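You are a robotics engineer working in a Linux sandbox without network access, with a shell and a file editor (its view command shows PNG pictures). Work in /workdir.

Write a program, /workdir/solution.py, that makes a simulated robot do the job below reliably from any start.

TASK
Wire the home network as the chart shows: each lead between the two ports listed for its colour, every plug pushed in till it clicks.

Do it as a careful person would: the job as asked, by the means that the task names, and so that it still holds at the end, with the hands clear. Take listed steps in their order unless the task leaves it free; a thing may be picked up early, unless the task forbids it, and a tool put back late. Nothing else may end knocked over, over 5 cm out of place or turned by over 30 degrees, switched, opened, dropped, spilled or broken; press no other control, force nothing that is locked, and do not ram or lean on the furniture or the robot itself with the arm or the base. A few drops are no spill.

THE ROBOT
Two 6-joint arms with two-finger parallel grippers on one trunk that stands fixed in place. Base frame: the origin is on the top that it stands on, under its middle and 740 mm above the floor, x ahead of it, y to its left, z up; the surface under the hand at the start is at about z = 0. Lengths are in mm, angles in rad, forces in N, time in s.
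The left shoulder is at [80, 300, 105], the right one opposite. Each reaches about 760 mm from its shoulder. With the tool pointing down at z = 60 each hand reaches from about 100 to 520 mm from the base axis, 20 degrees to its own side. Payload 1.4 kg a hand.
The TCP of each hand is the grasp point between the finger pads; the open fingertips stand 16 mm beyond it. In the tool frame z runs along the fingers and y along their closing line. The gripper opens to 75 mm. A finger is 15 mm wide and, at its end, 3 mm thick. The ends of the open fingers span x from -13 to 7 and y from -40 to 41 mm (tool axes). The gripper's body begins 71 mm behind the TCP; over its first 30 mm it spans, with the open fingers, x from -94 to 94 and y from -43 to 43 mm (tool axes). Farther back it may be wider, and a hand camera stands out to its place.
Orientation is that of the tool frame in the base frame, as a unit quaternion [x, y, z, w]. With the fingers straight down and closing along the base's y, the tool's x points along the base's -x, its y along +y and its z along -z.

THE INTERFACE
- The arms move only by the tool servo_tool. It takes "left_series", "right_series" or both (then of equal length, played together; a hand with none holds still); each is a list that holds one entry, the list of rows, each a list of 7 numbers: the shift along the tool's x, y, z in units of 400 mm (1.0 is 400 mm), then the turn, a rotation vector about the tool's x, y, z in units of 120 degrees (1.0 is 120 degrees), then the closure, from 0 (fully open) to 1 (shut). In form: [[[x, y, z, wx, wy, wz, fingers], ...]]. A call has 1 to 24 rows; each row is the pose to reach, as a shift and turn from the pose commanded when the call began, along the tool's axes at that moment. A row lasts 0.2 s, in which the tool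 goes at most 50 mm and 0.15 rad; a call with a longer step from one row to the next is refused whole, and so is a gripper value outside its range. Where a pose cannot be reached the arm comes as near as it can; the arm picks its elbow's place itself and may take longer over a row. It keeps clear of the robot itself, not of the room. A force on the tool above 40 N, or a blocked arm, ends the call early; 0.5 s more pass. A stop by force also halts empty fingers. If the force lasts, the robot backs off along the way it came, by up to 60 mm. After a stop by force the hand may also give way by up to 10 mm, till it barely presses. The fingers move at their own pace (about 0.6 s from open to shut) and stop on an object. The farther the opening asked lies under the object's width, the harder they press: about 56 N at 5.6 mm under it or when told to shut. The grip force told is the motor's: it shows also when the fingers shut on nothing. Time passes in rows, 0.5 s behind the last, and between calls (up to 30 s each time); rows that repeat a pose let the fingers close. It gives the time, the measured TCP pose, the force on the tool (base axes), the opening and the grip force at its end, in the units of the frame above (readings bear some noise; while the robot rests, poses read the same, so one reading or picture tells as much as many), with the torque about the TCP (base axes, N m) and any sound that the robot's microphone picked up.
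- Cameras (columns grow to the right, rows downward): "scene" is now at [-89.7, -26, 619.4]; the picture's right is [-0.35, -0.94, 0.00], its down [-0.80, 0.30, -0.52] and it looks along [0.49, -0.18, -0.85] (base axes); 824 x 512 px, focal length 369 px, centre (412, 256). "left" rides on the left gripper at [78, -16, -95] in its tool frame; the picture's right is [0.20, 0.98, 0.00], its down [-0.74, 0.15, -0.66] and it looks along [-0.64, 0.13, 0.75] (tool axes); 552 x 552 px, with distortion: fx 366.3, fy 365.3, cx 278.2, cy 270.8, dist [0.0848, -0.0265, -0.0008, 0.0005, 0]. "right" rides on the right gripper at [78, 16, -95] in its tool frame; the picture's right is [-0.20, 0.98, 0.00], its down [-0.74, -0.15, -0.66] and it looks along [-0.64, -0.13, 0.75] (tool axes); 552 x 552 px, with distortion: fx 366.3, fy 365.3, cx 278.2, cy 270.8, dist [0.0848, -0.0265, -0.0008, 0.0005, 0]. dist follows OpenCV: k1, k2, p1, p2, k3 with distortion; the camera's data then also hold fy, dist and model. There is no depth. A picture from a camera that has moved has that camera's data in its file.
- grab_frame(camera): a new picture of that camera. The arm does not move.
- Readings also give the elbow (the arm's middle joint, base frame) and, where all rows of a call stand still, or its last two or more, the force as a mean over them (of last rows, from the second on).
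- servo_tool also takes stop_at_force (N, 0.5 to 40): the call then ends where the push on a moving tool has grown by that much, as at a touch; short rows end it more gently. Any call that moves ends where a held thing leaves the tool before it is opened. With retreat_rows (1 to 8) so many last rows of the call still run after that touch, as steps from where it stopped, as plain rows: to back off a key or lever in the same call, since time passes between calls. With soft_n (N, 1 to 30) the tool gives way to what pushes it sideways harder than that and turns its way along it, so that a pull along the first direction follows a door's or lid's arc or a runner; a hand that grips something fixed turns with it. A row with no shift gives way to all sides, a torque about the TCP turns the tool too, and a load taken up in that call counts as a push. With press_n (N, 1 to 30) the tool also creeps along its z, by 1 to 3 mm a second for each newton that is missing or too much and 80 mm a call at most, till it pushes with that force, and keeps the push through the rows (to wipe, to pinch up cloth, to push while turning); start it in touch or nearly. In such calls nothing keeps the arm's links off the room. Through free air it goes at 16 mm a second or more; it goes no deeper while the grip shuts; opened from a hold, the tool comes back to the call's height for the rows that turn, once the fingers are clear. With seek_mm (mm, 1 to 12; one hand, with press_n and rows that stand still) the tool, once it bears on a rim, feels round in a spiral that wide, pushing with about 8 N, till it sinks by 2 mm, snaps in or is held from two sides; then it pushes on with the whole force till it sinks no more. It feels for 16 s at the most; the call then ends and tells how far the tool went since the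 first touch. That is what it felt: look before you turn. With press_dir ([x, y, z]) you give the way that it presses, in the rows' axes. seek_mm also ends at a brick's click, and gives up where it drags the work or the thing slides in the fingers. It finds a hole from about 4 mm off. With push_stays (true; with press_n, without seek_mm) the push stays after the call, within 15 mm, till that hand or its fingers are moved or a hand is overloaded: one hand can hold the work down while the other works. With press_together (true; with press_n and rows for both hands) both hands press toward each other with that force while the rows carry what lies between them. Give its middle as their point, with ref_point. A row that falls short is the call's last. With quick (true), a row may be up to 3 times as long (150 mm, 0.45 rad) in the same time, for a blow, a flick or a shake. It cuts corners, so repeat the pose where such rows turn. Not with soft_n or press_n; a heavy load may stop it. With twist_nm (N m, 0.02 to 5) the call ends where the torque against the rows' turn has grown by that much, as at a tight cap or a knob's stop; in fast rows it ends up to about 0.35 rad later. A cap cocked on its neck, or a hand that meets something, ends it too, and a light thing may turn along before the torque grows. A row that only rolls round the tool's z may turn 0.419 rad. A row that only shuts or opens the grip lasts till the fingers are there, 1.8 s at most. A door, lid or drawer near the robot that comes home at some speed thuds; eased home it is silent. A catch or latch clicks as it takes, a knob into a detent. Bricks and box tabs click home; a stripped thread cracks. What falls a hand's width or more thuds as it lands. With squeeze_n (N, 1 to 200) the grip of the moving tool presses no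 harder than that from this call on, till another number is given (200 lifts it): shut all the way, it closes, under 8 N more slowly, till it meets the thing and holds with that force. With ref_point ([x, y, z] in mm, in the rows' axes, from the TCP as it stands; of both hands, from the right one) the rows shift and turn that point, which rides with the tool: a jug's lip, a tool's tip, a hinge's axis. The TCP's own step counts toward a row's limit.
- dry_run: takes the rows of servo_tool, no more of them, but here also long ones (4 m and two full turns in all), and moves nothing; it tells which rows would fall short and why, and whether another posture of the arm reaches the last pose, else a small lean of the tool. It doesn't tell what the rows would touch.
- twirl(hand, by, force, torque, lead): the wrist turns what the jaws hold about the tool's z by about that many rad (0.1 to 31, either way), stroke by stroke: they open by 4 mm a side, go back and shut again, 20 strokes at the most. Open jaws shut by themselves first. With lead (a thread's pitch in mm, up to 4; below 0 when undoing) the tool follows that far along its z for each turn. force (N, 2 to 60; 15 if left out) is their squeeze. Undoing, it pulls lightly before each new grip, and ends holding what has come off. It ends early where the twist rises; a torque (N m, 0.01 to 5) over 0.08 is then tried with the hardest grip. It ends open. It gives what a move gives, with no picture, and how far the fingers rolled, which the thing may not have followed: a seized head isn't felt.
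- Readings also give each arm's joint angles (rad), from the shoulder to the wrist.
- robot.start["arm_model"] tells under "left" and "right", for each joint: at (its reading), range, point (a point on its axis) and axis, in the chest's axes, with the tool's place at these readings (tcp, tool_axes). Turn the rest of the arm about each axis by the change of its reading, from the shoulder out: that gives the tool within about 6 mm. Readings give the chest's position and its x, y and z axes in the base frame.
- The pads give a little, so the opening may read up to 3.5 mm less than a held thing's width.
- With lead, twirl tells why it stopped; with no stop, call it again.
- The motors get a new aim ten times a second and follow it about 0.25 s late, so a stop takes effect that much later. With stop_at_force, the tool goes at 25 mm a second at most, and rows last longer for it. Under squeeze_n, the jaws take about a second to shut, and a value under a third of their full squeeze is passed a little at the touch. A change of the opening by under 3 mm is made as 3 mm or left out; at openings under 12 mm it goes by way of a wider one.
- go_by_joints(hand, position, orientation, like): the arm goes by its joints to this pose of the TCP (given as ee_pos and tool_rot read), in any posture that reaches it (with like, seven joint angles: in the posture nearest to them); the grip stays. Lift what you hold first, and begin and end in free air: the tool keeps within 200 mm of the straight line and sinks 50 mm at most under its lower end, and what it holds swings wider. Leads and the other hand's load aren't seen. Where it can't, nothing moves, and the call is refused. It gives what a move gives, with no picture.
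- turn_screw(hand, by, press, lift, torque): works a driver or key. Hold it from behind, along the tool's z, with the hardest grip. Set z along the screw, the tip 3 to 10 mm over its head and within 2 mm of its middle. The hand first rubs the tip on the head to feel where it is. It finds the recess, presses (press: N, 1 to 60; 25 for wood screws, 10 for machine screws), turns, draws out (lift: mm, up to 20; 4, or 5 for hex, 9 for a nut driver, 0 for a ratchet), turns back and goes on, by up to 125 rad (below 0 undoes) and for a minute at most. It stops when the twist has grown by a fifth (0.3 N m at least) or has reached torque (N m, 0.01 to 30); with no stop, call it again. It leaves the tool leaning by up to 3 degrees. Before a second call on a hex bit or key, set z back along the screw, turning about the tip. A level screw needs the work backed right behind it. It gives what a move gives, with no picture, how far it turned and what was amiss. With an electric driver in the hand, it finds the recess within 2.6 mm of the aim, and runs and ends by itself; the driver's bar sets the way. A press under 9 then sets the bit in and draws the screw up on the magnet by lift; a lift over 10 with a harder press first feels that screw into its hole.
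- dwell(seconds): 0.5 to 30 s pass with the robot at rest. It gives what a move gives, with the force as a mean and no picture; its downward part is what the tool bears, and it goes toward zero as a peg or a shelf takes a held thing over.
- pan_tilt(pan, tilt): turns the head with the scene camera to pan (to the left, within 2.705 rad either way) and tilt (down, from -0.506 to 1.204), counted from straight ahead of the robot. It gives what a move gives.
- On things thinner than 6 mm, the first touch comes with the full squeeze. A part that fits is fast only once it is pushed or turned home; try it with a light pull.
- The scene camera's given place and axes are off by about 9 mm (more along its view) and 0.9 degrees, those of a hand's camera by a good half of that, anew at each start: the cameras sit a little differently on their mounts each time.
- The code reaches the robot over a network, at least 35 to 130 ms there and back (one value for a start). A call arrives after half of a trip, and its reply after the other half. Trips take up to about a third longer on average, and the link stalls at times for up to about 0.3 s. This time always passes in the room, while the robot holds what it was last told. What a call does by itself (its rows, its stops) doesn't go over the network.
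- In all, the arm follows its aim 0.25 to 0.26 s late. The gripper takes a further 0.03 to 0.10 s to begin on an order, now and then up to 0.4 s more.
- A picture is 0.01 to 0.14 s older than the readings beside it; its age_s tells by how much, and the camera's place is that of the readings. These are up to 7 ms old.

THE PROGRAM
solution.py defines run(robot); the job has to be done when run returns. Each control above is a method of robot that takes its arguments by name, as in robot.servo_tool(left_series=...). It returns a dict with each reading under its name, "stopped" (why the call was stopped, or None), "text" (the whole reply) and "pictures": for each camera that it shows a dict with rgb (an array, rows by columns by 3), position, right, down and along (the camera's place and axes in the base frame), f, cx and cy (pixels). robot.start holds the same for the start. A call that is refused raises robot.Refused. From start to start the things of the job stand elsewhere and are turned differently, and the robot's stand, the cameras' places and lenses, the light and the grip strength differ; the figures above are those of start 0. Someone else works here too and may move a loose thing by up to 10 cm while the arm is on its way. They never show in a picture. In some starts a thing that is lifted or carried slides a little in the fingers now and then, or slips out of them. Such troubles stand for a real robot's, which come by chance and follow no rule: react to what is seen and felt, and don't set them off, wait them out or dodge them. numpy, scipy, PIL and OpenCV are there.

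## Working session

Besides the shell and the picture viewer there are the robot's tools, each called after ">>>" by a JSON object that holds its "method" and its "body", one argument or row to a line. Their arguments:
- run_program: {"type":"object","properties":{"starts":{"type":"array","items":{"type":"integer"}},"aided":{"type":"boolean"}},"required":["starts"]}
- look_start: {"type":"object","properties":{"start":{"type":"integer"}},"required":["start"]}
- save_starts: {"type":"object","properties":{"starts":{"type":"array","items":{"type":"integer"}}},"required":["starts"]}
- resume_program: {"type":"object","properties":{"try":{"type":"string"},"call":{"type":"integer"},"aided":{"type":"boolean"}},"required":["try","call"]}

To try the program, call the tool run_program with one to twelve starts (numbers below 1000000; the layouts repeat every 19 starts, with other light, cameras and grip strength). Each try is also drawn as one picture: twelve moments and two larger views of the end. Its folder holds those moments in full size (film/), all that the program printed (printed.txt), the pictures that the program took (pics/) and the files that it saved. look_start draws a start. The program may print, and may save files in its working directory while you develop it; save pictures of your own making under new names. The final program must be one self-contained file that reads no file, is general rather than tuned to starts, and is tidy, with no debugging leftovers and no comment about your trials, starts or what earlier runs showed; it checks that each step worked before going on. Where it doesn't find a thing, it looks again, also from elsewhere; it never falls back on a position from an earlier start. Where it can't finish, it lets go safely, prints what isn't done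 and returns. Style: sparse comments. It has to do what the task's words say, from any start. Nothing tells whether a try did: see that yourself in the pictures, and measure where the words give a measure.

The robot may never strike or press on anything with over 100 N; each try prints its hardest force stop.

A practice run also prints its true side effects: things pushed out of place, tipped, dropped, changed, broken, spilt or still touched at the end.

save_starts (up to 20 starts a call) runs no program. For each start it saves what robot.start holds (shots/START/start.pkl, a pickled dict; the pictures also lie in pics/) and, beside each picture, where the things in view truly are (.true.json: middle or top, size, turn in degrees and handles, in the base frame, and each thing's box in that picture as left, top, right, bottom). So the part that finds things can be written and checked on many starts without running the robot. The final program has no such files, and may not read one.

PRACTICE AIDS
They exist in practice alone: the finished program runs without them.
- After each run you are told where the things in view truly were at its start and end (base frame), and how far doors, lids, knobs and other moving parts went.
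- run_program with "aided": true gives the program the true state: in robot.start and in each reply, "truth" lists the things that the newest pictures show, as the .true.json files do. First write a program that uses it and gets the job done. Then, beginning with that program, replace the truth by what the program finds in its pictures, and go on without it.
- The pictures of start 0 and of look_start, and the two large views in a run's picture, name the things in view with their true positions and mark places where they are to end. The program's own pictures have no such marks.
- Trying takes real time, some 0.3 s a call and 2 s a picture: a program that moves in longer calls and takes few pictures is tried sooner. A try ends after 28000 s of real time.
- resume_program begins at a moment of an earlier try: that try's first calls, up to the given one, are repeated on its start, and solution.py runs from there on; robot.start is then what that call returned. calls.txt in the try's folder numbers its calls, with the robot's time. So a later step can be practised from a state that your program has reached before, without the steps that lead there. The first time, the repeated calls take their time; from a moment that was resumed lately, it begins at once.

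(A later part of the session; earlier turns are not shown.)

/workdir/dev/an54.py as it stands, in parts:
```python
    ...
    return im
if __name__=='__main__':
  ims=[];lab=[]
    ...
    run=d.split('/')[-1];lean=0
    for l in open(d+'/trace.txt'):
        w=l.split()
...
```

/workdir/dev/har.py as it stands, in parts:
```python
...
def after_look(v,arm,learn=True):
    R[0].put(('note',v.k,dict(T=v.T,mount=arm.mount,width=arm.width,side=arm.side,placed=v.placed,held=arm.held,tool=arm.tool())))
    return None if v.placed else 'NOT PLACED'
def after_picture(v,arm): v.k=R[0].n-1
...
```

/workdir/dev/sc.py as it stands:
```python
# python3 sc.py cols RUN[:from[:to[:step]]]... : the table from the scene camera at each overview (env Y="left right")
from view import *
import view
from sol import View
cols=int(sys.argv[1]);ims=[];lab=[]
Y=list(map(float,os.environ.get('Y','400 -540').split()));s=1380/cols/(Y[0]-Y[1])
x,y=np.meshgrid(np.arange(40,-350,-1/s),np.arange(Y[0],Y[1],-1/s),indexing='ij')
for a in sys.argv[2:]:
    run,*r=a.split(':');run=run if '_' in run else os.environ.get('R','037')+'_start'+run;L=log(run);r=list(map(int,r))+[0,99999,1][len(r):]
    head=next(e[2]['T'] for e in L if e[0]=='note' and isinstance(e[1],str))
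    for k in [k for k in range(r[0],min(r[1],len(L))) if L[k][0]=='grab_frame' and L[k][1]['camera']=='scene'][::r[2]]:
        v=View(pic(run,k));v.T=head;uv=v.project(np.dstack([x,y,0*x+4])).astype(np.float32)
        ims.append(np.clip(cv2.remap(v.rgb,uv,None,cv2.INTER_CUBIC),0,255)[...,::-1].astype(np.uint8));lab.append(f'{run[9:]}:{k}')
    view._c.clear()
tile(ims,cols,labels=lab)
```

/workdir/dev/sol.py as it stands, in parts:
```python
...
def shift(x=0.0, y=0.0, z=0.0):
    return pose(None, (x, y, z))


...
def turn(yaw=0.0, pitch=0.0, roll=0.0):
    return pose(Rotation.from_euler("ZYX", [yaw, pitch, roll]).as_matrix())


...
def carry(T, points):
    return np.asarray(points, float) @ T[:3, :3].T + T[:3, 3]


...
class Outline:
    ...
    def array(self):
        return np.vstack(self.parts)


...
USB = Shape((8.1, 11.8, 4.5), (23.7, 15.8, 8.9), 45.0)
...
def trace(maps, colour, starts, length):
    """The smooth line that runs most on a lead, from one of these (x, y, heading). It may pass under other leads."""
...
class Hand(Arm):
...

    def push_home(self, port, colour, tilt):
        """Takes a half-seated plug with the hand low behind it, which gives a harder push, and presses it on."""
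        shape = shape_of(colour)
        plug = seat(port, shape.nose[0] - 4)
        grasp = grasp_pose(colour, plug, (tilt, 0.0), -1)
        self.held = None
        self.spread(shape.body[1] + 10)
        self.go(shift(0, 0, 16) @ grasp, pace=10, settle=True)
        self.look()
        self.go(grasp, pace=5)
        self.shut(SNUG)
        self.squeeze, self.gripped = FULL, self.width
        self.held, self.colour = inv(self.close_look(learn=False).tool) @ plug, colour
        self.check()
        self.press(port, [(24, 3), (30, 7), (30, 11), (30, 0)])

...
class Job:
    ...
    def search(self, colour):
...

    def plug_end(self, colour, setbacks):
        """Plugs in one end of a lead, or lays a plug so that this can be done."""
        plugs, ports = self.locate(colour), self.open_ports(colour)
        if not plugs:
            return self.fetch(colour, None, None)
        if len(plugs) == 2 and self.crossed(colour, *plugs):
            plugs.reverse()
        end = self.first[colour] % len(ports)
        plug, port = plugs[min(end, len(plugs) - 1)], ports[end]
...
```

View /workdir/v/m.png

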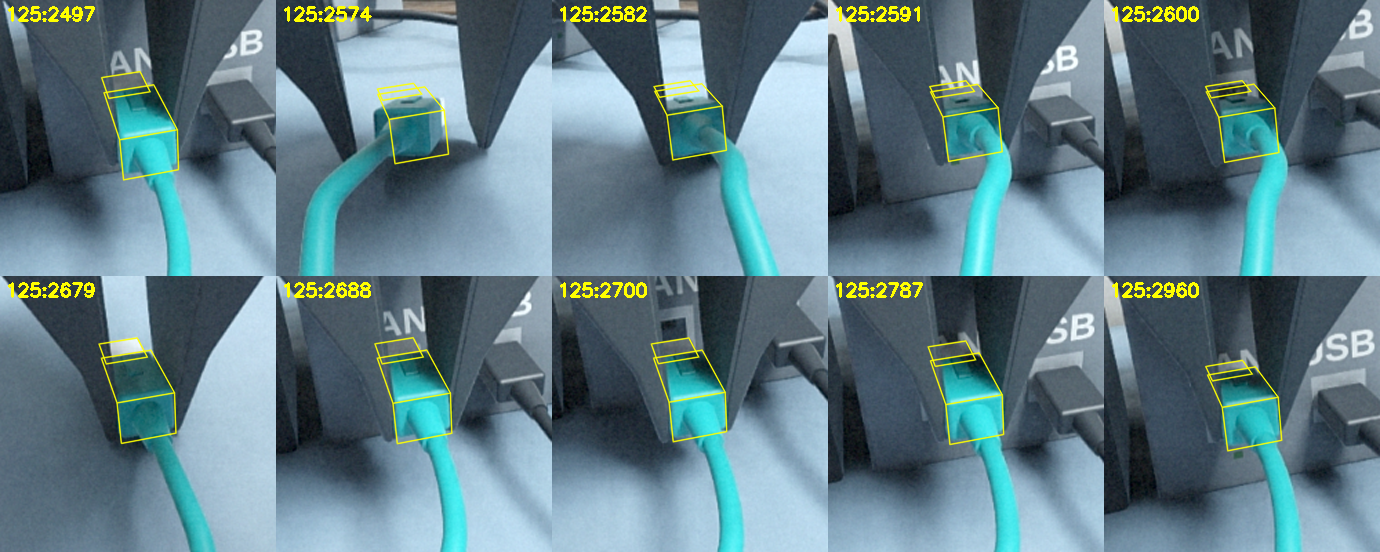

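```bash
cd /workdir/dev && sed -n 31,45p ../src/a_geom.py; sed -n 4,22p ../src/c_fingers.py; sed -n 4,27p ../src/d_plugs.py; cat > an55.py <<'EOF'
import glob,re,sys
from sol import *
rows=[]
for d in sorted(glob.glob('/workdir/runs/04[5-9]_*')+glob.glob('/workdir/runs/05*')):
    cur=None
    try: lines=open(d+'/trace.txt').readlines()
    except OSError: continue
    for l in lines:
        w=l.split()
        if w[2]=='plug_in' and w[3] in 'LR': cur=dict(run=d[14:].replace('start',''),k=w[0],port=' '.join(w[4:]),n=0,res='ok',push=0);rows.append(cur)
        if not cur: continue
        m=re.search(r'held <(\S+) (\S+) (\S+) \| (\S+) (\S+)',l)
        if w[2]=='refit' and 'h0' not in cur: cur['h0']=[float(x) for x in m.groups()];cur['share']=float(l.split(',')[-1][:4])
        if w[2]=='gauge' and m: cur['h']=[float(x) for x in m.groups()]
        if w[2]=='offset': cur['n']+=1
        if w[2]=='push_home': cur['push']=1
        if w[2]=='plug_in' and w[3]=='MISHAP': cur['res']=' '.join(w[-3:]);cur=None
        elif w[2] in('plug_end','clear','inspect'): cur=None
if __name__=='__main__':
  for r in sorted((r for r in rows if 'h' in r and r['port'][:2] in('se','ba')),key=lambda r:(r['port'][:2],r['h'][4])):
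    if r['res']!='ok' or r['n']>4 or r['h'][4]<-3 or r['h'][0]<28: print(r['run'],r['k'],r['port'],r['share'],'x %.0f>%.0f z %.0f p %.0f'%(r['h0'][0],r['h'][0],r['h'][2],r['h'][4]),r['n'],'push'*r['push'],r['res'])
  print(len(rows),sum(r['res']!='ok' for r in rows),sum(r['port'][:2] in('se','ba') for r in rows),sum(r['res']!='ok' and r['port'][:2] in('se','ba') for r in rows))
EOF
python3 an55.py
```

```text
    **{f"panel {c}": -173.0 - 31.2 * i for i, c in enumerate("ABCDE")},
    "server LAN": -360.8, "server USB": -397.1, "backup USB": -467.8,
}
DEVICES = {
    "modem": (322.8, 256.0, 54.4, (215, 215, 215)),
    "firewall": (245.9, 147.9, 54.4, (190, 35, 35)),
    "switch": (137.7, -138.0, 54.3, (30, 70, 160)),
    "panel": (-148.3, -322.6, 54.3, (30, 30, 32)),
    "server": (-332.9, -425.0, 83.2, (115, 120, 128)),
    "backup": (-435.6, -499.0, 54.1, (200, 200, 205)),
}
PORT_Z = 27.5
PORT_FRAME = (18.7, 16.8)
PORT_HOLE = {False: (13.0, 9.0), True: (13.1, 5.5)}


def finger_points(side, width, points):
    """Tool-frame points from (x, distance outward of the pad, z)."""
    return np.array([(x, side * (width / 2 + t), z) for x, t, z in points], float)


def finger_outline(width):
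    o = Outline()
    for s in (-1, 1):
        near, far, knee, root, corner, ridge, top = finger_points(s, width, [
            (5, 0, 16), (-5, 0, 16), (-16, 0, 4.6), (-45.7, 0, -38), (5, 2.8, 16), (7.1, 6.4, -13.1), (7.6, 19.3, -45)])
        o.line(near, far, (0, 0, 1), 0, 6)
        o.line(far, knee, (-1, 0, 0), 0, 8)
        o.line(knee, root, (-1, 0, 0), 0, 10)
        o.line(near, corner, (1, 0, 1), 0, 4)
        o.line(corner, ridge, (0, s, 0), 0, 10)
        o.line(ridge, top, (0, s, 0), 0, 10)
    return o.array()


TABLE_COLOUR = np.array([130, 163, 188], np.float32)
# Each lead's hue, how far it may be off (degrees), and its least saturation.
HUES = {
    "red": (0, 13, 0.45), "orange": (28, 12, 0.42), "yellow": (54, 14, 0.38), "green": (135, 25, 0.35),
    "teal": (182, 14, 0.48), "blue": (219, 16, 0.56), "purple": (272, 24, 0.33), "pink": (326, 21, 0.17),
}


class Shape:
    """A plug's nose and body, each as length, width and height, and its length with the boot."""

    def __init__(self, nose, body, length):
        self.nose, self.body, self.length = np.array(nose), np.array(body), length
        self.back = -nose[0] - body[0]
        self.nose_box = np.array([[-nose[0], -nose[1] / 2, -nose[2] / 2], [0, nose[1] / 2, nose[2] / 2]])
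        self.body_box = np.array([[self.back, -body[1] / 2, -body[2] / 2], [-nose[0], body[1] / 2, body[2] / 2]])
        self.boot_box = np.array([[-length - 20, -4.0, -3.6], [self.back - 0.5, 4.0, 3.6]])
        self.rest = body[2] / 2


NETWORK = Shape((13.0, 11.7, 8.0), (23.6, 14.0, 12.0), 49.0)
USB = Shape((8.1, 11.8, 4.5), (23.7, 15.8, 8.9), 45.0)
NOSE, BODY, GLEAM = range(3)
047_125 2099 backup USB 0.53 x 27>32 z 10 p -14 15  missed its port
045_110 1301 backup USB 0.55 x 26>30 z 10 p -12 16  missed its port
047_120 1101 backup USB 0.59 x 24>29 z 9 p -11 16  missed its port
047_119 724 backup USB 0.59 x 22>29 z 8 p -8 14  ok
047_118 2947 backup USB 0.66 x 25>23 z 7 p -5 13 push ok
046_112 348 backup USB 0.34 x 21>28 z 7 p -4 3  ok
047_125 1848 backup USB 0.71 x 16>17 z 5 p -4 16  missed its port
047_122 874 backup USB 0.69 x 25>32 z 3 p -3 5  ok
045_110 1401 backup USB 0.23 x 29>39 z -1 p -1 13  ok
047_120 1201 backup USB 0.13 x 29>38 z -1 p -1 12  missed its port
045_111 713 backup USB 0.39 x 28>35 z 2 p -0 5  ok
045_112 1022 backup USB 0.41 x 31>31 z 6 p 0 16  missed its port
047_114 821 backup USB 0.39 x 26>30 z 3 p -0 6  ok
047_117 954 backup USB 0.69 x 28>32 z 2 p -0 7  ok
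047_118 969 backup USB 0.47 x 24>30 z 3 p -0 10  missed its port
047_125 1129 backup USB 0.5 x 16>23 z 0 p -0 2  missed its port
045_106 1678 backup USB 0.18 x 24>36 z -7 p 1 17  missed its port
047_125 1481 backup USB 0.38 x 23>35 z -4 p 1 16  missed its port
047_129 1306 backup USB 0.5 x 26>29 z 2 p 1 5  ok
047_121 1129 backup USB 0.94 x 28>35 z -7 p 2 8 push arm was stopped
045_112 892 backup USB 0.29 x 12>24 z -8 p 3 7  missed its port
046_105 436 backup USB 0.45 x 28>30 z 2 p 3 17  missed its port
046_108 371 backup USB 0.34 x 26>28 z 2 p 3 15  missed its port
047_125 1647 backup USB 0.23 x 30>36 z -2 p 3 17  missed its port
046_113 380 backup USB 0.45 x 27>27 z 2 p 5 17  missed its port
047_125 2494 server LAN 0.35 x 27>31 z 12 p -12 14  missed its port
047_125 2685 server LAN 0.34 x 29>31 z 15 p -12 14  missed its port
047_125 2779 server LAN 0.34 x 28>31 z 14 p -11 15  missed its port
047_118 3274 server USB 0.75 x 32>30 z 9 p -8 16  missed its port
046_112 621 server USB 0.72 x 24>27 z 7 p -6 13  missed its port
047_126 1020 server LAN 0.62 x 30>34 z 6 p -5 3 push ok
045_108 1751 server LAN 0.58 x 32>39 z 6 p -4 3 push ok
047_117 1068 server LAN 0.64 x 31>36 z 6 p -4 3 push ok
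047_125 2278 server USB 0.78 x 14>25 z 0 p -3 15  missed its port
047_119 935 server USB 0.94 x 27>31 z 2 p 0 8  ok
047_120 2944 server USB 0.81 x 24>27 z -1 p -0 3 push ok
045_105 1502 server USB 0.7 x 25>32 z 1 p 1 5  ok
045_108 1693 server USB 0.84 x 25>31 z 2 p 1 6  ok
047_125 2588 server LAN 0.38 x 34>32 z 8 p 1 15  missed its port
045_110 1148 server LAN 0.79 x 21>19 z -4 p 2 16  missed its port
045_105 1303 server LAN 0.52 x 25>28 z 3 p 4 3 push ok
047_129 1144 server LAN 0.68 x 15>15 z -6 p 5 16  missed its port
047_120 830 server LAN 0.82 x 27>25 z 4 p 6 4 push ok
488 43 98 27
```

```bash
cd /workdir/dev && cat > an56.py <<'EOF'
import glob,re,sys
from sol import *
rows=[]
for d in sorted(glob.glob('/workdir/runs/04[1-9]_*')+glob.glob('/workdir/runs/05*')):
    cur=None
    try: lines=open(d+'/trace.txt').readlines()
    except OSError: continue
    for l in lines:
        w=l.split()
        if len(w)<4: continue
        if w[2]=='plug_in' and w[3] in 'LR': cur=dict(run=d[14:].replace('start',''),k=w[0],port=' '.join(w[4:]),off=[],res='ok',push=0,np=0);rows.append(cur)
        if not cur: continue
        m=re.search(r'held <(\S+) (\S+) (\S+) \| (\S+) (\S+)',l)
        if w[2]=='refit' and 'h0' not in cur and m:
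            cur['h0']=[float(x) for x in m.groups()]
            try: cur['share']=float(l.split(',')[-1][:4])
            except ValueError: cur['share']=-1
        if w[2]=='gauge' and m: cur['h']=[float(x) for x in m.groups()]
        if w[2]=='offset': cur['off'].append([float(x) for x in l.split('[')[1].split(']')[0].split()])
        if w[2]=='push_home': cur['push']=1
        if 'NOT PLACED' in l and not cur['push']: cur['np']+=1
        if w[2]=='plug_in' and w[3]=='MISHAP': cur['res']=' '.join(w[-3:]);cur=None
        elif w[2] in('plug_end','clear','inspect'): cur=None
rows=[r for r in rows if 'h' in r and 'h0' in r]
if __name__=='__main__':
  for name in 'backup USB','server USB':
    print(name)
    for r in sorted((r for r in rows if r['port']==name and r['res']=='ok'),key=lambda r:r['h'][0]-r['h0'][0]):
        print('%s %.1f|%+.0f p%.0f n%d/%d %s'%(r['run'][1:],r['share'],r['h'][0]-r['h0'][0],r['h'][4],len(r['off']),r['np'],np.round(r['off'][-1][1:],1)),end='; ')
    print()
  for name in 'mo','fi','sw','pa','server L','server U','ba':
    R=[r for r in rows if r['port'].startswith(name) and r['res']=='ok' and len(r['off'])>1]
    g=np.array([r['h'][0]-r['h0'][0] for r in R]);o=np.array([r['off'][-1] for r in R])
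    print(name,len(R),'gauge %.1f±%.1f'%(g.mean(),g.std()),o.mean(0).round(1),o.std(0).round(1),'slope z',np.polyfit(g,o[:,2],1).round(2),'y',np.polyfit(g,o[:,1],1).round(2))
EOF
python3 an56.py
```

```text
backup USB
47_118 0.7|-1 p-5 n13/0 [ 0.  -0.6]; 47_120 0.8|-0 p-1 n3/0 [ 0.2 -0.1]; 46_108 0.3|+0 p1 n3/0 [ 0.6 -2.6]; 44_46 0.7|+0 p1 n3/0 [ 0.3 -0.8]; 45_112 0.8|+2 p-2 n3/0 [ 0.6 -0.7]; 45_97 0.5|+3 p-0 n4/0 [ 0.7 -1. ]; 41_79 0.7|+3 p0 n3/0 [ 0.3 -0.1]; 47_129 0.5|+3 p1 n5/0 [0.5 0. ]; 41_76 0.7|+4 p0 n3/0 [0.5 0.7]; 45_113 0.4|+4 p-0 n3/0 [0.2 0.6]; 45_104 0.3|+4 p1 n3/0 [ 0.2 -0.3]; 47_114 0.4|+4 p-0 n6/0 [ 0.3 -0.4]; 41_78 0.7|+4 p-0 n3/0 [ 0.8 -1. ]; 47_117 0.7|+4 p-0 n7/0 [0.6 2. ]; 47_126 0.7|+4 p-0 n4/0 [0.4 1. ]; 47_128 0.8|+5 p-0 n3/0 [ 0.5 -1.2]; 45_105 0.9|+5 p-3 n3/0 [-0.1  0.5]; 41_88 0.3|+5 p0 n3/0 [ 0.1 -1.1]; 41_83 0.7|+5 p-0 n4/0 [0.5 0.5]; 41_86 0.5|+5 p2 n3/0 [ 0.2 -0. ]; 45_103 0.4|+6 p0 n3/0 [-0.2  0.1]; 41_89 0.5|+6 p-0 n7/0 [-0.7 -1.7]; 47_125 0.4|+6 p-0 n3/0 [-1.2  1. ]; 44_38 0.5|+6 p0 n3/0 [-0.8 -0.9]; 46_112 0.3|+7 p-4 n3/0 [-0.7 -1.1]; 41_90 0.4|+7 p-0 n3/0 [0.4 1.7]; 44_0 0.4|+7 p0 n3/0 [-0.9  0. ]; 45_111 0.4|+7 p-0 n5/0 [-0.2  0.3]; 47_122 0.7|+7 p-3 n5/0 [ 0.7 -0.2]; 45_106 0.4|+8 p-0 n3/0 [-0.6 -1.2]; 45_96 0.3|+8 p-0 n3/0 [-0.1 -0.9]; 47_119 0.6|+8 p-8 n14/0 [0.2 3.7]; 44_27 0.3|+8 p0 n17/0 [-0.6 -3.6]; 47_115 0.4|+8 p-0 n4/0 [-0.2  0.3]; 45_108 0.4|+9 p-0 n4/0 [0.1 0.2]; 44_8 0.8|+9 p1 n5/0 [0.6 0.2]; 41_82 0.3|+9 p0 n3/0 [-0.6  0.6]; 41_91 0.4|+9 p-1 n3/0 [-0.6  1.4]; 45_110 0.2|+10 p-1 n13/0 [-0.8  0.2]; 
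server USB
41_83 0.8|-0 p-1 n4/0 [-0.2 -1. ]; 41_76 0.7|+0 p1 n3/0 [-0.3 -1. ]; 45_109 0.7|+2 p0 n3/0 [ 0.1 -0.8]; 47_120 0.8|+2 p-0 n3/0 [-1.7 -1.4]; 47_129 0.8|+2 p0 n3/0 [0.  0.4]; 41_90 0.9|+3 p0 n3/0 [-0.   0.9]; 45_113 0.7|+4 p0 n3/0 [0.3 0.3]; 41_79 0.6|+4 p0 n3/0 [ 0.  -0.3]; 47_115 0.6|+4 p3 n4/0 [0.6 0.2]; 47_114 0.9|+4 p0 n4/0 [ 0.2 -0.7]; 47_122 0.7|+4 p2 n3/0 [0.4 0.4]; 45_104 0.8|+4 p0 n3/0 [ 0.3 -1.2]; 47_119 0.9|+4 p0 n8/0 [ 0.6 -1.8]; 41_82 0.6|+4 p-2 n3/0 [0.2 0.2]; 47_125 0.6|+4 p-3 n3/0 [-1.   2.2]; 45_96 0.7|+4 p0 n3/0 [-0.1 -1. ]; 45_110 0.7|+4 p0 n3/0 [ 0.4 -0.2]; 41_86 0.6|+4 p1 n3/0 [0.2 0.6]; 47_117 0.9|+5 p0 n3/0 [ 0.4 -1.1]; 41_78 0.9|+5 p1 n3/0 [ 0.5 -0.2]; 41_89 0.7|+5 p0 n6/0 [ 0.2 -0.1]; 47_121 0.7|+5 p-0 n3/0 [ 0.4 -0. ]; 45_106 0.7|+5 p0 n3/0 [ 0.3 -1.6]; 47_126 0.8|+5 p1 n3/0 [ 0.1 -0.7]; 47_118 0.8|+5 p1 n3/0 [-1.8 -1.9]; 41_84 0.8|+6 p2 n3/0 [ 0.2 -0.7]; 41_88 0.7|+6 p1 n7/0 [ 0.2 -0.9]; 45_111 0.7|+6 p0 n3/0 [0.5 0.4]; 45_97 0.9|+6 p1 n3/0 [ 0.4 -1. ]; 45_108 0.8|+6 p1 n6/0 [0.4 0.1]; 45_112 0.8|+7 p1 n4/0 [0.3 0.9]; 45_105 0.7|+7 p1 n5/0 [0.5 0.2]; 47_128 0.7|+7 p2 n3/0 [ 0.2 -1.1]; 41_91 0.8|+8 p-2 n3/0 [ 0.5 -1. ]; 
mo 30 gauge 3.0±2.1 [ 7.9 -0.3  0.1] [0.8 0.4 0.4] slope z [0.01 0.1 ] y [ 0.03 -0.41]
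fi 58 gauge 4.2±1.9 [ 8.  -0.2 -0.2] [0.8 0.2 0.5] slope z [ 0.02 -0.23] y [-0.03 -0.1 ]
sw 252 gauge 3.9±2.1 [ 8.5 -0.2  0.1] [1.3 0.6 0.8] slope z [ 0.05 -0.16] y [ 0.   -0.26]
pa 182 gauge 3.6±2.3 [ 8.2 -0.1  0. ] [1.3 0.5 0.6] slope z [ 0.01 -0.04] y [ 0.   -0.09]
server L 34 gauge 3.2±2.3 [ 7.5 -0.3 -0.2] [0.9 0.2 0.4] slope z [ 0.01 -0.24] y [-0.   -0.31]
server U 34 gauge 4.4±1.8 [ 4.4  0.1 -0.4] [0.9 0.6 0.9] slope z [ 0.02 -0.49] y [ 0.09 -0.3 ]
ba 39 gauge 5.3±2.8 [ 4.6  0.  -0.1] [0.5 0.5 1.2] slope z [ 0.1  -0.66] y [-0.09  0.53]
```

```bash
cd /workdir/dev && cat > an57.py <<'EOF'
from an56 import *
F=inv(turn(0,-TILT)@DOWN@shift(-5,0,-16))
def clear(h,port):
    held=F@shift(*h[:3])@turn(h[3]*DEG,h[4]*DEG)
    x,_,z=carry(inv(held),[(-16,0,4.6),(-45.7,0,-38)]).T
    return -max(x[0],np.interp(DEVICES[port.split()[0]][2]-PORT_Z,z,x))
for r in rows: r['c']=clear(r['h0'],r['port'])
for usb in 0,1:
  for lo,hi in (-20,0),(0,2),(2,4),(4,6),(6,8),(8,10),(10,13),(13,40):
    R=[r for r in rows if lo<=r['c']<hi and ('USB' in r['port'])==usb]
    print(usb,lo,hi,len(R),sum(r['res']!='ok' for r in R),[(r['run'][1:],r['k'],r['share'],r['res'][-4:]) for r in R if r['res']!='ok' and lo>=6 and r['run']>'045'])
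EOF
python3 an57.py
```

```text
0 -20 0 1 1 []
0 0 2 3 3 []
0 2 4 0 0 []
0 4 6 2 2 []
0 6 8 3 3 [('45_110', '1148', 0.79, 'port'), ('45_112', '2226', 0.62, 'port'), ('47_125', '3171', 0.57, 'port')]
0 8 10 17 3 [('45_96', '1991', 0.83, 'pped')]
0 10 13 31 3 [('47_126', '2117', 0.33, 'port')]
0 13 40 535 21 [('45_110', '864', 0.85, 'port'), ('45_110', '948', 0.44, 'port'), ('46_109', '295', 1.0, 'pped'), ('47_117', '1222', 0.59, 'port'), ('47_121', '1631', 0.4, 'pped'), ('47_125', '543', 0.65, 'pped'), ('47_125', '2588', 0.38, 'port'), ('47_126', '839', 0.87, 'port'), ('47_129', '835', 0.79, 'port'), ('47_129', '915', 0.38, 'pped')]
1 -20 0 2 2 []
1 0 2 3 2 []
1 2 4 2 2 []
1 4 6 6 2 []
1 6 8 3 3 [('45_110', '1301', 0.55, 'port'), ('47_118', '3274', 0.75, 'port'), ('47_125', '2099', 0.53, 'port')]
1 8 10 13 3 []
1 10 13 26 4 [('45_106', '1678', 0.18, 'port'), ('47_118', '969', 0.47, 'port'), ('47_125', '1481', 0.38, 'port')]
1 13 40 43 7 [('45_112', '1022', 0.41, 'port'), ('46_105', '436', 0.45, 'port'), ('46_108', '371', 0.34, 'port'), ('46_113', '380', 0.45, 'port'), ('47_120', '1201', 0.13, 'port'), ('47_121', '1129', 0.94, 'pped'), ('47_125', '1647', 0.23, 'port')]
```

```bash
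cd /workdir && for s in 115 118 120 122 128; do echo == $s; python3 dev/su.py 047_start$s 0 60 | grep -E "black|teal|bla>|tea>" | cut -c1-210; done
```

```text
== 115
881 teal R <-69 -435 6|-8 -3> at-1 room2.1 w13.9 > sw8.*
ok 934 tea>lay tea>lay
1023 black R <-101 -350 3|12 2> h22 at-1 w15.6 > baUSB !!plug_in:has shifted betw lay<-60 -364 4|0 0> short:baUSB=inf
ok 1071 bla>baUSB bla>seUSB tea>seLAN
== 118
ok 652 tea>sw8 tea>seLAN
917 black FETCH <-28 -312 11|48 -5> w3.7 lay<-96 -380 4|0 0>
947 black R <-110 -384 3|-2 1> w15.4 > baUSB,,,,,,,,,., !!plug_in:missed its port lay<-120 -376 4|0 0> short:baUSB=inf STOP
1133 black FETCH  w3.9 lay<-108 -356 4|0 0>
1420 black FETCH  !!fetch:cord is out of r
1937 black FETCH  !!fetch:cord is out of r
2701 black R <-86 -361 4|4 0> light at6 shallow w8.1@5 LEAN<-128 -344 4|0 0> BEAR8.1 held<26 -0 6|1 -6> STATION<-150 -230 110|63 -30> SPIN01 w16.1 w13.8 STUDY !!plug_end:slipped
2790 black FETCH <-104 -249 4|20 -1> w3.9 lay<-132 -324 4|0 0>
2860 black R <-145 -328 13|-6 13> light h25 room-1.7 w0.0@11 w0.0@9 w0.0@5 w0.0 !!pick:grip missed
2904 black R <-128 -355 2|-6 1> light h-25 w15.6 LEAN<-100 -388 4|0 0> BEAR15.9 held<25 -0 6|0 -4> > baUSB,,.,,.,,.,,.,,.,,.,... push*
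3242 black R <-111 -321 1|67 -0> light h-25 w15.9 LEAN<-188 -292 4|100 0> BEAR15.6 held<28 -1 7|0 -6> > seUSB,,.,,.,,.,,.,,.,,,.,,., !!plug_in:missed its port lay<-188 -292 4|100 0> short:seUSB=inf
3520 black R <-185 -298 -0|96 2> !!descend:fingers met some
ok 3689 bla>seUSB
== 120
ok 701 pin>paE tea>sw8
806 teal R <-76 -438 5|-76 1> w13.7 > seLAN,,,.,... push*
1079 black R <-80 -374 4|18 1> w15.7 > baUSB,,.,,.,,.,,.,,.,,.,,.,, !!plug_in:missed its port lay<-92 -384 4|0 0> short:baUSB=inf
1179 black R <-95 -383 3|-2 1> h22 at-1 w15.7 > baUSB,,,.,,,,.,,.,,, !!plug_in:missed its port lay<-80 -404 4|0 0> short:baUSB=inf
1266 black R <-80 -402 3|-0 1> h-22 w0.8@6 w0.0@5 w0.0@5 w0.3@5 !!pick:grip missed
1314 black R <-58 -373 6|6 1> light !!fingers:no room for fing
1332 black R <-58 -373 6|6 1> light !!fingers:no room for fing
1347 black FETCH <-58 -373 6|6 1> w3.9 lay<-56 -400 4|0 0>
1713 black R <-53 -400 3|2 1> light w15.7@6 lay<-64 -424 4|0 0>
2098 black R <-61 -348 2|12 1> light !!fingers:no room for fing
2106 black R <-61 -348 2|12 1> light !!fingers:no room for fing
2111 black FETCH <-61 -348 2|12 1> w3.9 lay<-112 -348 4|0 0>
2141 black FETCH <-115 -347 4|2 1> w3.9 lay<-112 -372 4|0 0>
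2763 black R <-102 -370 4|5 0> light w8.4 LEAN<-132 -360 4|0 0> BEAR8.4 held<17 0 5|1 -6> STATION<-185 -255 110|63 -30> SPIN01 w0.0 w0.0 w15.4 (thud) w0.0 w0.0 w0.0 !!take_back:grip missed
2862 black R <-116 -318 2|-0 -0> light w15.7 LEAN<-132 -360 4|0 0> BEAR15.7 held<26 -0 6|0 -6> STATION<-185 -255 110|63 -30> SPIN10 w3.6 w8.1 SPIN10 w10.9 w15.1 STUDY > seUSB,,.,... push*
2984 black R <-17 -474 -1|-45 7> light h25 at1 !!descend:fingers met some
3192 black R <-20 -472 2|-48 1> light h-25 room-1.7 L L L w0.0@10 w0.0@9 w0.0@10 w0.6@10 !!pick:grip missed
3244 black R <-22 -471 5|-42 1> room1.1 w16.5 BEAR16.5 lay<-44 -488 4|-40 0>
3375 black R <-43 -495 5|-57 3> room1.2 w17.4 BEAR17.4 w15.4@9 > baUSB*
== 122
ok 662 tea>sw8
724 teal R <-126 -371 1|-76 3> at5 w14.0 > seLAN,,.,... push*
845 black R <-132 -298 3|-1 -2> room1.1 w0.0@8 w15.6 > baUSB,,.*
917 black FETCH  w3.8 lay<-188 -292 4|100 0>
1206 black R <-29 -474 7|122 -1> light h-25 !!fingers:no room for fing
1227 black R <-29 -474 7|122 -1> light h-25 !!fingers:no room for fing
1245 black FETCH <-29 -474 7|122 -1> w4.0 lay<-156 -292 4|85 0>
1274 black R <-153 -268 5|91 -1> w17.4 BEAR17.4 w0.0@14 w0.0@10 w0.0@8 !!pick:grip missed
1315 black R <-164 -268 5|95 -1> h22 at6 shallow w12.0@4 LEAN<-224 -300 4|115 0> !!lean_back:slipped lay<-224 -300 4|115 0>
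1371 black FETCH  w4.0 lay<-204 -276 4|100 0>
ok 1435 bla>seUSB blu>paD
== 128
783 teal R <-165 -426 5|-12 -2> room1.2 w13.7@4 > sw8.*
ok 834 bla>baUSB
1045 black R <-2 -339 4|16 1> L L L w0.0@19 w0.0@11 w0.0@9 w0.0@9 !!pick:grip missed
1281 black R <-2 -336 3|17 1> h22 at1 L L L w0.0@18 w0.0@11 w0.0@9 w0.0@7 !!pick:grip missed
ok 1514 bla>lay
1814 black R <-148 -289 4|86 -0> h-22 room-1.7 w15.7 > seUSB*
1877 teal R <-170 -343 5|-84 -2> w13.9 > seLAN,,.,... push*
```

```bash
cd /workdir/dev && R=047 Y="-90 -540" python3 sc.py 6 125:0:100 125:800:2470:2 118:0:100 118:800:3400:3 120:0:100 120:700:3000:3
```

```text
(no output)
```

View /workdir/v/m.png

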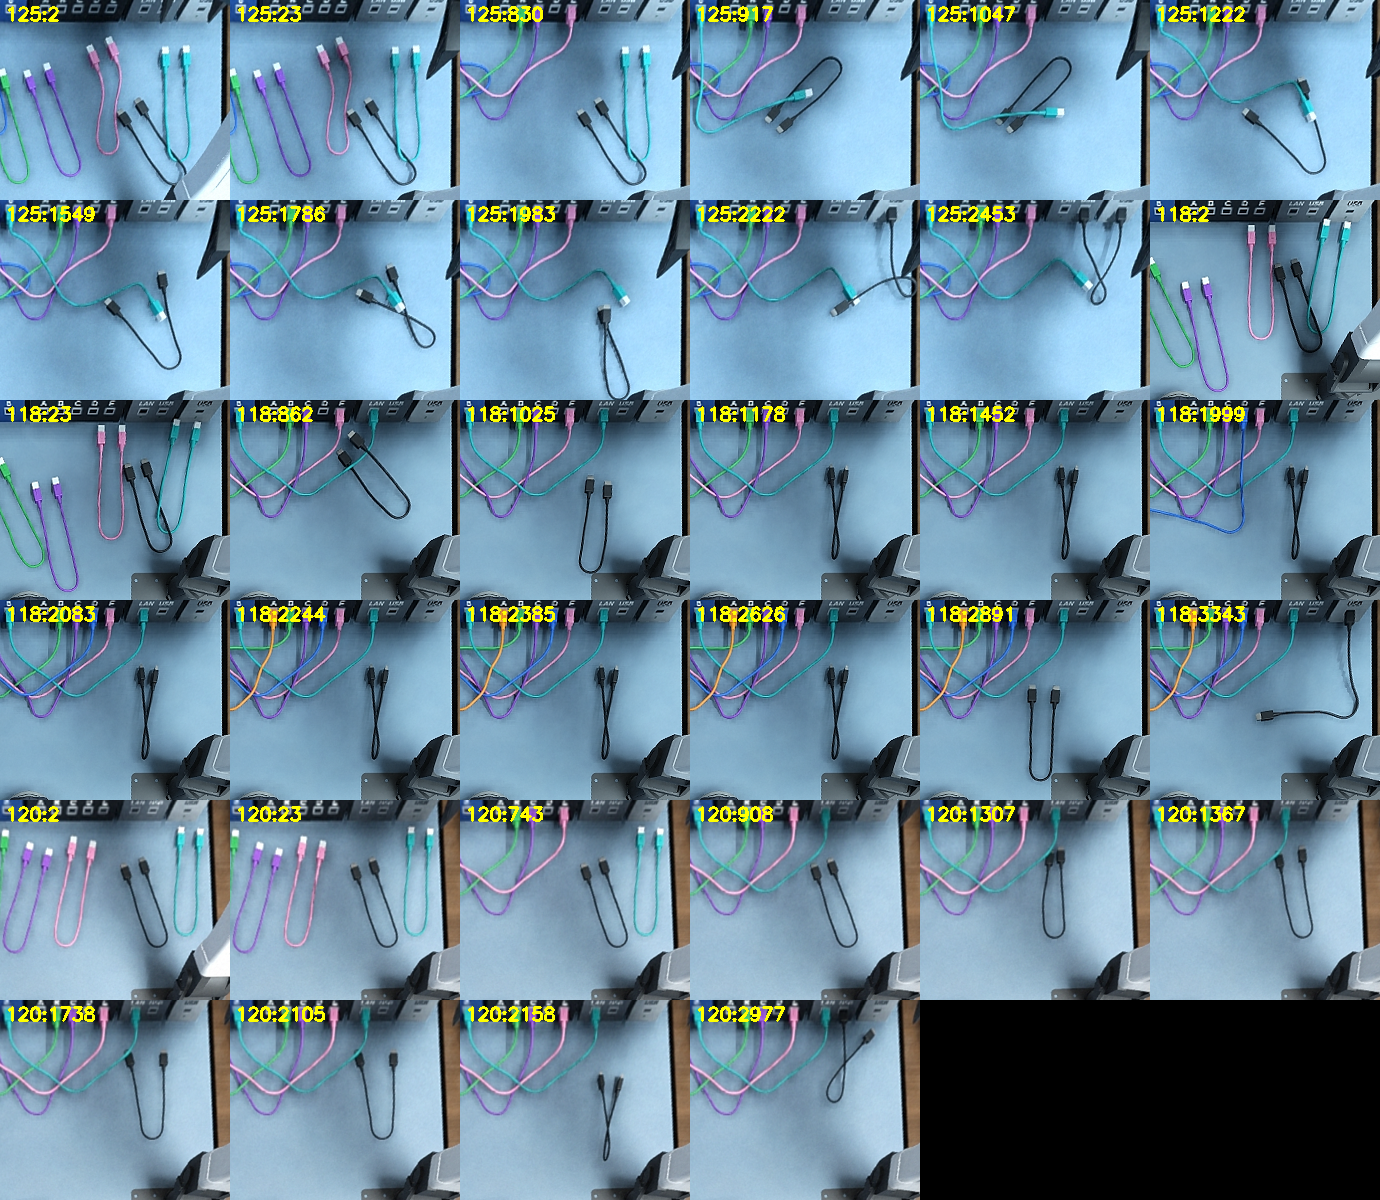

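```bash
cd /workdir && awk '$1>=1015 && $1<=1135' runs/047_start118/trace.txt | cut -c1-150;  awk '$1>=900 && $1<=1080' runs/047_start120/trace.txt | cut -c1-150; awk '$1>=880 && $1<=1046' runs/047_start128/trace.txt | cut -c1-150; sed -n '/^def like_lead/,/^def fit_plug/p' src/d_plugs.py; sed -n '/^def plug_probes/,/^def find_plugs/p' src/d_plugs.py
```

```text
1018  732   shortfall black backup USB -> inf k=1014
1018  732  plug_end black 0
1018  732   locate black
1020  732     cord black -> . 354 [-400.00 -90.00] [-748.00 -90.00]
1021  732    overview  -> None k=1020
1021  732    cord black -> . 354 [-400.00 -90.00] [-748.00 -90.00]
1022  741    play -> False STOP stopped in row 7 (left hand): the arm was blocked (arm near the robot's body); the commanded pose is now the measured 
1023  742      align L -> None 
1025  742     cord black -> . 354 [-400.00 -90.00] [-748.00 -90.00]
1026  742    overview  -> None k=1025
1026  742    cord black -> . 354 [-400.00 -90.00] [-748.00 -90.00]
1027  748    play -> True SHORT ached as far as the arm can: row 8 (row 8: the arm would meet the robot's body; short by 24.0 mm and 0.035 rad) right_
1041  749     align L -> None 
1042  750    play -> True SHORT ached as far as the arm can: row 2 (row 2: the arm would meet the robot's body; short by 22.0 mm and 0.017 rad) right_
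1050  752     align L -> None 
1133  752   locate -> () 
1133  752   fetch black None None
1134  763     play -> True SHORT ached as far as the arm can: row 5 (row 5: the arm would meet the robot's body; short by 22.0 mm and 0.0 rad) right_e
1135  763     cord black -> . 354 [-138.54 -377.58] [-132.72 -343.09]
 908  689     cord black -> . 210 [-40.09 -504.25] [-243.86 -509.62]
 909  689    overview  -> None k=908
 909  689    cord black -> . 210 [-40.09 -504.25] [-243.86 -509.62]
1079  689   locate -> (<-89.2 -339.1 3.0 | 16 1 -0>,<-80.1 -373.6 4.0 | 18 1 -1>) 
1079  689   pick R black <-80.1 -373.6 4.0 | 18 1 -1> (0.52,0.00) False
 906  706     cord black -> . 294 [-28.00 -457.80] [-65.35 -356.96]
 907  706    overview  -> None k=906
 907  706    cord black -> . 294 [-28.00 -457.80] [-65.35 -356.96]
1045  706   locate -> (<-2.5 -339.2 3.6 | 16 1 1>) 
1045  706   pick R black <-2.5 -339.2 3.6 | 16 1 1> (0.52,0.00) True
def like_lead(colour, tone, shaded=False):
    """How much a tone is that of a lead. In the shade, the table's light shifts the hues that are far from its own."""
    hue, saturation, value, shade = tone
    if colour == "black":
        return ramp(shade, 0.6, 0.46) * ramp(saturation * value, 32, 22) * ramp(value, 125, 100)
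    middle, spread, least = HUES[colour]
    if shaded:
        spread = np.clip(0.42 * abs((middle - 25) % 360 - 180), spread, 2.6 * spread)
    off = np.abs((hue - middle + 180) % 360 - 180)
    return ramp(off, spread + 3, spread - 3) * ramp(saturation, least - 0.06, least + 0.06) * ramp(value, 30, 50)


def like_nose(tone):
    _, saturation, value, _ = tone
    return ramp(saturation, 0.27, 0.17) * ramp(value, 100, 140) * (1 - like_lead("pink", tone))


def behind(points, eye, box):
    with np.errstate(divide="ignore", invalid="ignore"):
        a, b = (box[:, None] - points) / (eye - points)
    return np.maximum(np.minimum(a, b).max(1), 0) < np.maximum(a, b).min(1)


def box_outline(box, eye, radius, kind):
    """The silhouette of a box with rounded edges, seen from eye."""
    o = Outline()
    low, high = box[0] + radius, box[1] - radius
    for a in range(3):
        b, c = (a + 1) % 3, (a + 2) % 3
        for sb in (-1, 1):
            for sc in (-1, 1):
                start = low.copy()
                start[b], start[c] = (high if sb > 0 else low)[b], (high if sc > 0 else low)[c]
                if ((eye - start)[b] * sb > 0) == ((eye - start)[c] * sc > 0):
                    continue
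                out = unit(np.cross(np.eye(3)[a], eye - start))
                out *= np.sign(out[b] * sb + out[c] * sc)
                span = np.eye(3)[a] * (high - low)
                o.line(start + radius * out, start + radius * out + span, out, kind, 10 if a == 0 else 8 if a == 1 else 5)
    return o.array()


def plug_outline(shape, T):
    eye = inv(T)[:3, 3]
    body = box_outline(shape.body_box, eye, 1.0, BODY)
    body = body[~behind(body[:, :3], eye, shape.boot_box)]
    if shape is NETWORK:
        nose = box_outline(shape.nose_box, eye, 0.0, NOSE)
        latch = (body[:, 0] > -shape.nose[0] - 1.5) & (np.abs(body[:, 1]) < 3) & (body[:, 2] > 0)
        return np.vstack([nose[~behind(nose[:, :3], eye, shape.body_box + [[-0.5], [0.5]])], body[~latch]])
    # A black side that is seen at a low angle mirrors the table, and the top's rear edge gleams.
    _, wide, high = shape.body_box[1]
    low = (np.abs(body[:, 3]) > 0.9) & (body[:, 2] < 0) & (abs(eye[1]) < 0.4 * np.linalg.norm(eye))
    body[low, 2], body[low, 10] = high - 1.2, 0.9
    gleam = Outline()
    gleam.line((shape.back + 0.4, -wide, high - 0.2), (shape.back + 0.4, wide, high - 0.2), (1, 0, 1), GLEAM, 8, 0.7)
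    return np.vstack([body, gleam.array()]) if eye[0] < shape.back else body


def plug_response(colour):
    def respond(view, uv, kind):
        rgb = sample(view.rgb, uv) * view.gain
        if colour == "black":
            light = np.log(rgb.mean(-1) + 20)
            ridge = smooth(light) - np.maximum(np.roll(smooth(light), 5, 1), np.roll(smooth(light), -5, 1))
            dark = np.roll(smooth(light), 4, 1) < np.percentile(light, 15) + 0.35
            return np.where((kind == BODY)[:, None], slope(light) * dark / 0.025, ridge / 0.04)
        change = slope(rgb)
        tone = tones(view, uv)
        lead, nose = like_lead(colour, tone, True), like_nose(tone)
        body = np.linalg.norm(change, axis=-1) * (smooth(np.roll(lead, 4, 1) * (1 - np.roll(lead, -4, 1))) > 0.25)
        tip = -change.sum(-1) / 1.7 * (smooth(np.roll(nose, 4, 1)) > 0.25)
        return np.where((kind == BODY)[:, None], body, tip) / 6

    return respond


def smooth(values):
    return gaussian_filter1d(values, 1.5, axis=1, mode="nearest")


def fit_plug(view, colour, start, prior, sigma, reaches, search=0):
def plug_probes(shape):
    """Spots in and around a lying plug: its body, boot and nose, and the space beside them and ahead."""
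    def grid(xs, ys, z):
        return np.array([(x, y, z) for x in xs for y in ys], float)

    nose, wide = shape.nose[0], shape.body[1] / 2
    return [grid(np.linspace(shape.back + 2, -nose - 2, 5), (2.2 - wide, 0, wide - 2.2), 1),
            grid(np.linspace(-shape.length - 3, shape.back - 4, 5), (0,), 0),
            grid(np.linspace(-0.55 * nose, -1.5, 3), (-3, 0, 3), 1.5),
            grid(np.linspace(shape.back + 2, -2, 6), (-wide - 4.5, wide + 4.5), 0),
            grid(shape.back - np.array([7, 10, 13]), (-7, 7), 0),
            grid((5, 8, 11), (-2, 0, 2), 0)]


def plug_scores(view, colour, spots):
    """How much a plug seems to lie at each of these (x, y, z, yaw) of its nose."""
    means = []
    c, s = np.cos(spots[:, 3:]), np.sin(spots[:, 3:])
    for k, p in enumerate(plug_probes(shape_of(colour))):
        points = spots[:, None, :3] + np.dstack([c * p[:, 0] - s * p[:, 1], s * p[:, 0] + c * p[:, 1], 0 * c + p[:, 2]])
        uv = view.project(points)
        tone, seen = tones(view, uv), view.shows(uv)
        lead, white = like_lead(colour, tone), like_nose(tone) * (colour != "black")
        like = lead if k < 2 else white if k == 2 else 1 - np.maximum(lead, 0.6 * white)
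        if colour == "black" and k:
            eye = view.T[:3, 3]
            seen &= (points[..., 0] - eye[0]) * eye[2] / (eye[2] - points[..., 2]) + eye[0] < -3
        means.append(np.where(seen, like, 0.3 if k < 3 else 0.8).mean(1) * (k != 1 or points[..., 0].max(1) < -4))
    body, boot, nose, beside, neck, ahead = means
    if colour == "black":
        return body ** 2 * (0.05 + 0.95 * boot) * (0.2 + 0.8 * beside) * (0.4 + 0.6 * neck) * (0.2 + 0.8 * ahead ** 2)
    return body * (0.1 + 0.9 * nose) * (0.55 + 0.45 * boot) * (0.25 + 0.75 * beside) * (0.7 + 0.3 * neck) * (0.7 + 0.3 * ahead)


def find_plugs(view, colour, area, thorough):
```

```bash
cd /workdir/dev && cat an52.py; ls -la /tmp/scenes.pkl; for s in 114 115 117 118 119 120 121 122 125 126 128 129; do echo -n "$s: "; grep -h "cord black" ../runs/047_start$s/trace.txt | awk '{$1="";$2="";$3="";$4="";$5="";$6="";print}' | sed 's/\.[0-9]*//g' | uniq | head -4 | tr '\n' ';'; echo; done
```

```text
from view import *
from sol import *
import time
S=pickle.load(open('/tmp/scenes.pkl','rb'))
sel=[s for s in S if 'switch 8' in s[4] and not('server USB' in s[4] or 'backup USB' in s[4])]
ims=[];lab=[]
for run,k,head,p,ports in sel[int(sys.argv[1])::int(sys.argv[2])][:30]:
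    v=View({**p,'rgb':cv2.imdecode(p['rgb'],1)});v.T=head;base=head@inv(v.told)
    for box in [((-40,-50,0),(45,50,60))]+[b for s in(-1,1) for b in(((-40,s*185,0),(85,s*415,15)),((-30,s*250,0),(115,s*350,150)))]:
        v.hide(carry(inv(v.told),corners(np.array(box))))
    for s in(-1,1):
        tool=hand_pose((*carry(base,(300,345*s,0))[:2],150),0,12*DEG)
        v.hide(carry(inv(v.T)@tool,np.vstack([corners(np.array([[-25,-46,0],[12,46,22]])),corners(np.array([[-70,-70,-71],[15,70,-60]]))])))
    balance(v);maps=lead_maps(v,GRID);t=time.time();line=trace_loose(maps,'black',345);t=time.time()-t
    im=np.uint8(np.clip(sample(v.rgb,v.project(GRID)),0,255))[...,::-1].copy()
    P=np.int32((line[:,1::-1]-GRID[0,0,1::-1])/2);cv2.polylines(im,[P],False,(0,255,255),1)
    for q in P[[0,-1]]: cv2.circle(im,tuple(map(int,q)),3,(255,255,255),1)
    x,y=line[:,0],line[:,1]
    for sc,T in find_plugs(v,'black',(x.min()-30,x.max()+30,y.min()-30,y.max()+30),True):
        a,b=np.int32((carry(T,[(0,0,0),(-30,0,0)])[:,1::-1]-GRID[0,0,1::-1])/2);cv2.arrowedLine(im,tuple(map(int,b)),tuple(map(int,a)),(0,0,255) if sc>.22 else (255,0,255),1,tipLength=.3)
    ims.append(np.ascontiguousarray(im[::-1,::-1][:180,180:]));lab.append(f'{run[9:]}:{k} {len(line)}')
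print(len(sel),t)
tile(ims,5,labels=lab)
-rw-r--r-- 1 agent agent 149428606 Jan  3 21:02 /tmp/scenes.pkl
114:       354 [-76 -325] [-81 -328];      348 [-72 -326] [-66 -325];      354 [-75 -322] [-69 -320];      348 [-74 -326] [-68 -325];
115:       300 [-121 -316] [-116 -313];      294 [-121 -318] [-115 -316];      192 [-126 -317] [-250 -320];      288 [-123 -360] [-129 -360];
117:       354 [-82 -326] [-78 -365];      354 [-84 -324] [-77 -365];      354 [-83 -325] [-76 -365];      354 [-84 -324] [-77 -365];
118:       354 [-106 -344] [-95 -376];      354 [-106 -344] [-95 -375];      354 [-107 -344] [-95 -375];      354 [-106 -344] [-94 -376];
119:       354 [-51 -325] [-57 -360];      354 [-54 -322] [-55 -358];      354 [-53 -324] [-58 -358];      354 [-53 -323] [-58 -358];
120:       228 [-22 -501] [-243 -509];      210 [-38 -503] [-241 -509];      210 [-40 -503] [-243 -510];      204 [-45 -503] [-243 -509];
121:       354 [-49 -342] [-28 -371];      354 [-48 -339] [-28 -373];      354 [-48 -339] [-29 -374];      354 [-48 -339] [-29 -371];
122:       354 [-160 -309] [-150 -307];      354 [-148 -319] [-167 -312];      354 [-148 -322] [-171 -308];      354 [-151 -321] [-168 -311];
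125:       354 [-197 -337] [-169 -364];      354 [-195 -335] [-172 -367];      354 [-196 -331] [-172 -366];      354 [-193 -335] [-173 -368];
126:       354 [-160 -311] [-143 -353];      354 [-161 -310] [-142 -351];      354 [-158 -313] [-146 -353];      354 [-154 -348] [-150 -316];
128:       354 [-72 -380] [-71 -337];      354 [-76 -325] [-76 -382];      354 [-71 -331] [-76 -382];      354 [-68 -378] [-76 -342];
129:       354 [-153 -317] [-161 -360];      354 [-152 -318] [-162 -358];      354 [-152 -318] [-162 -357];      354 [-152 -318] [-161 -357];
```

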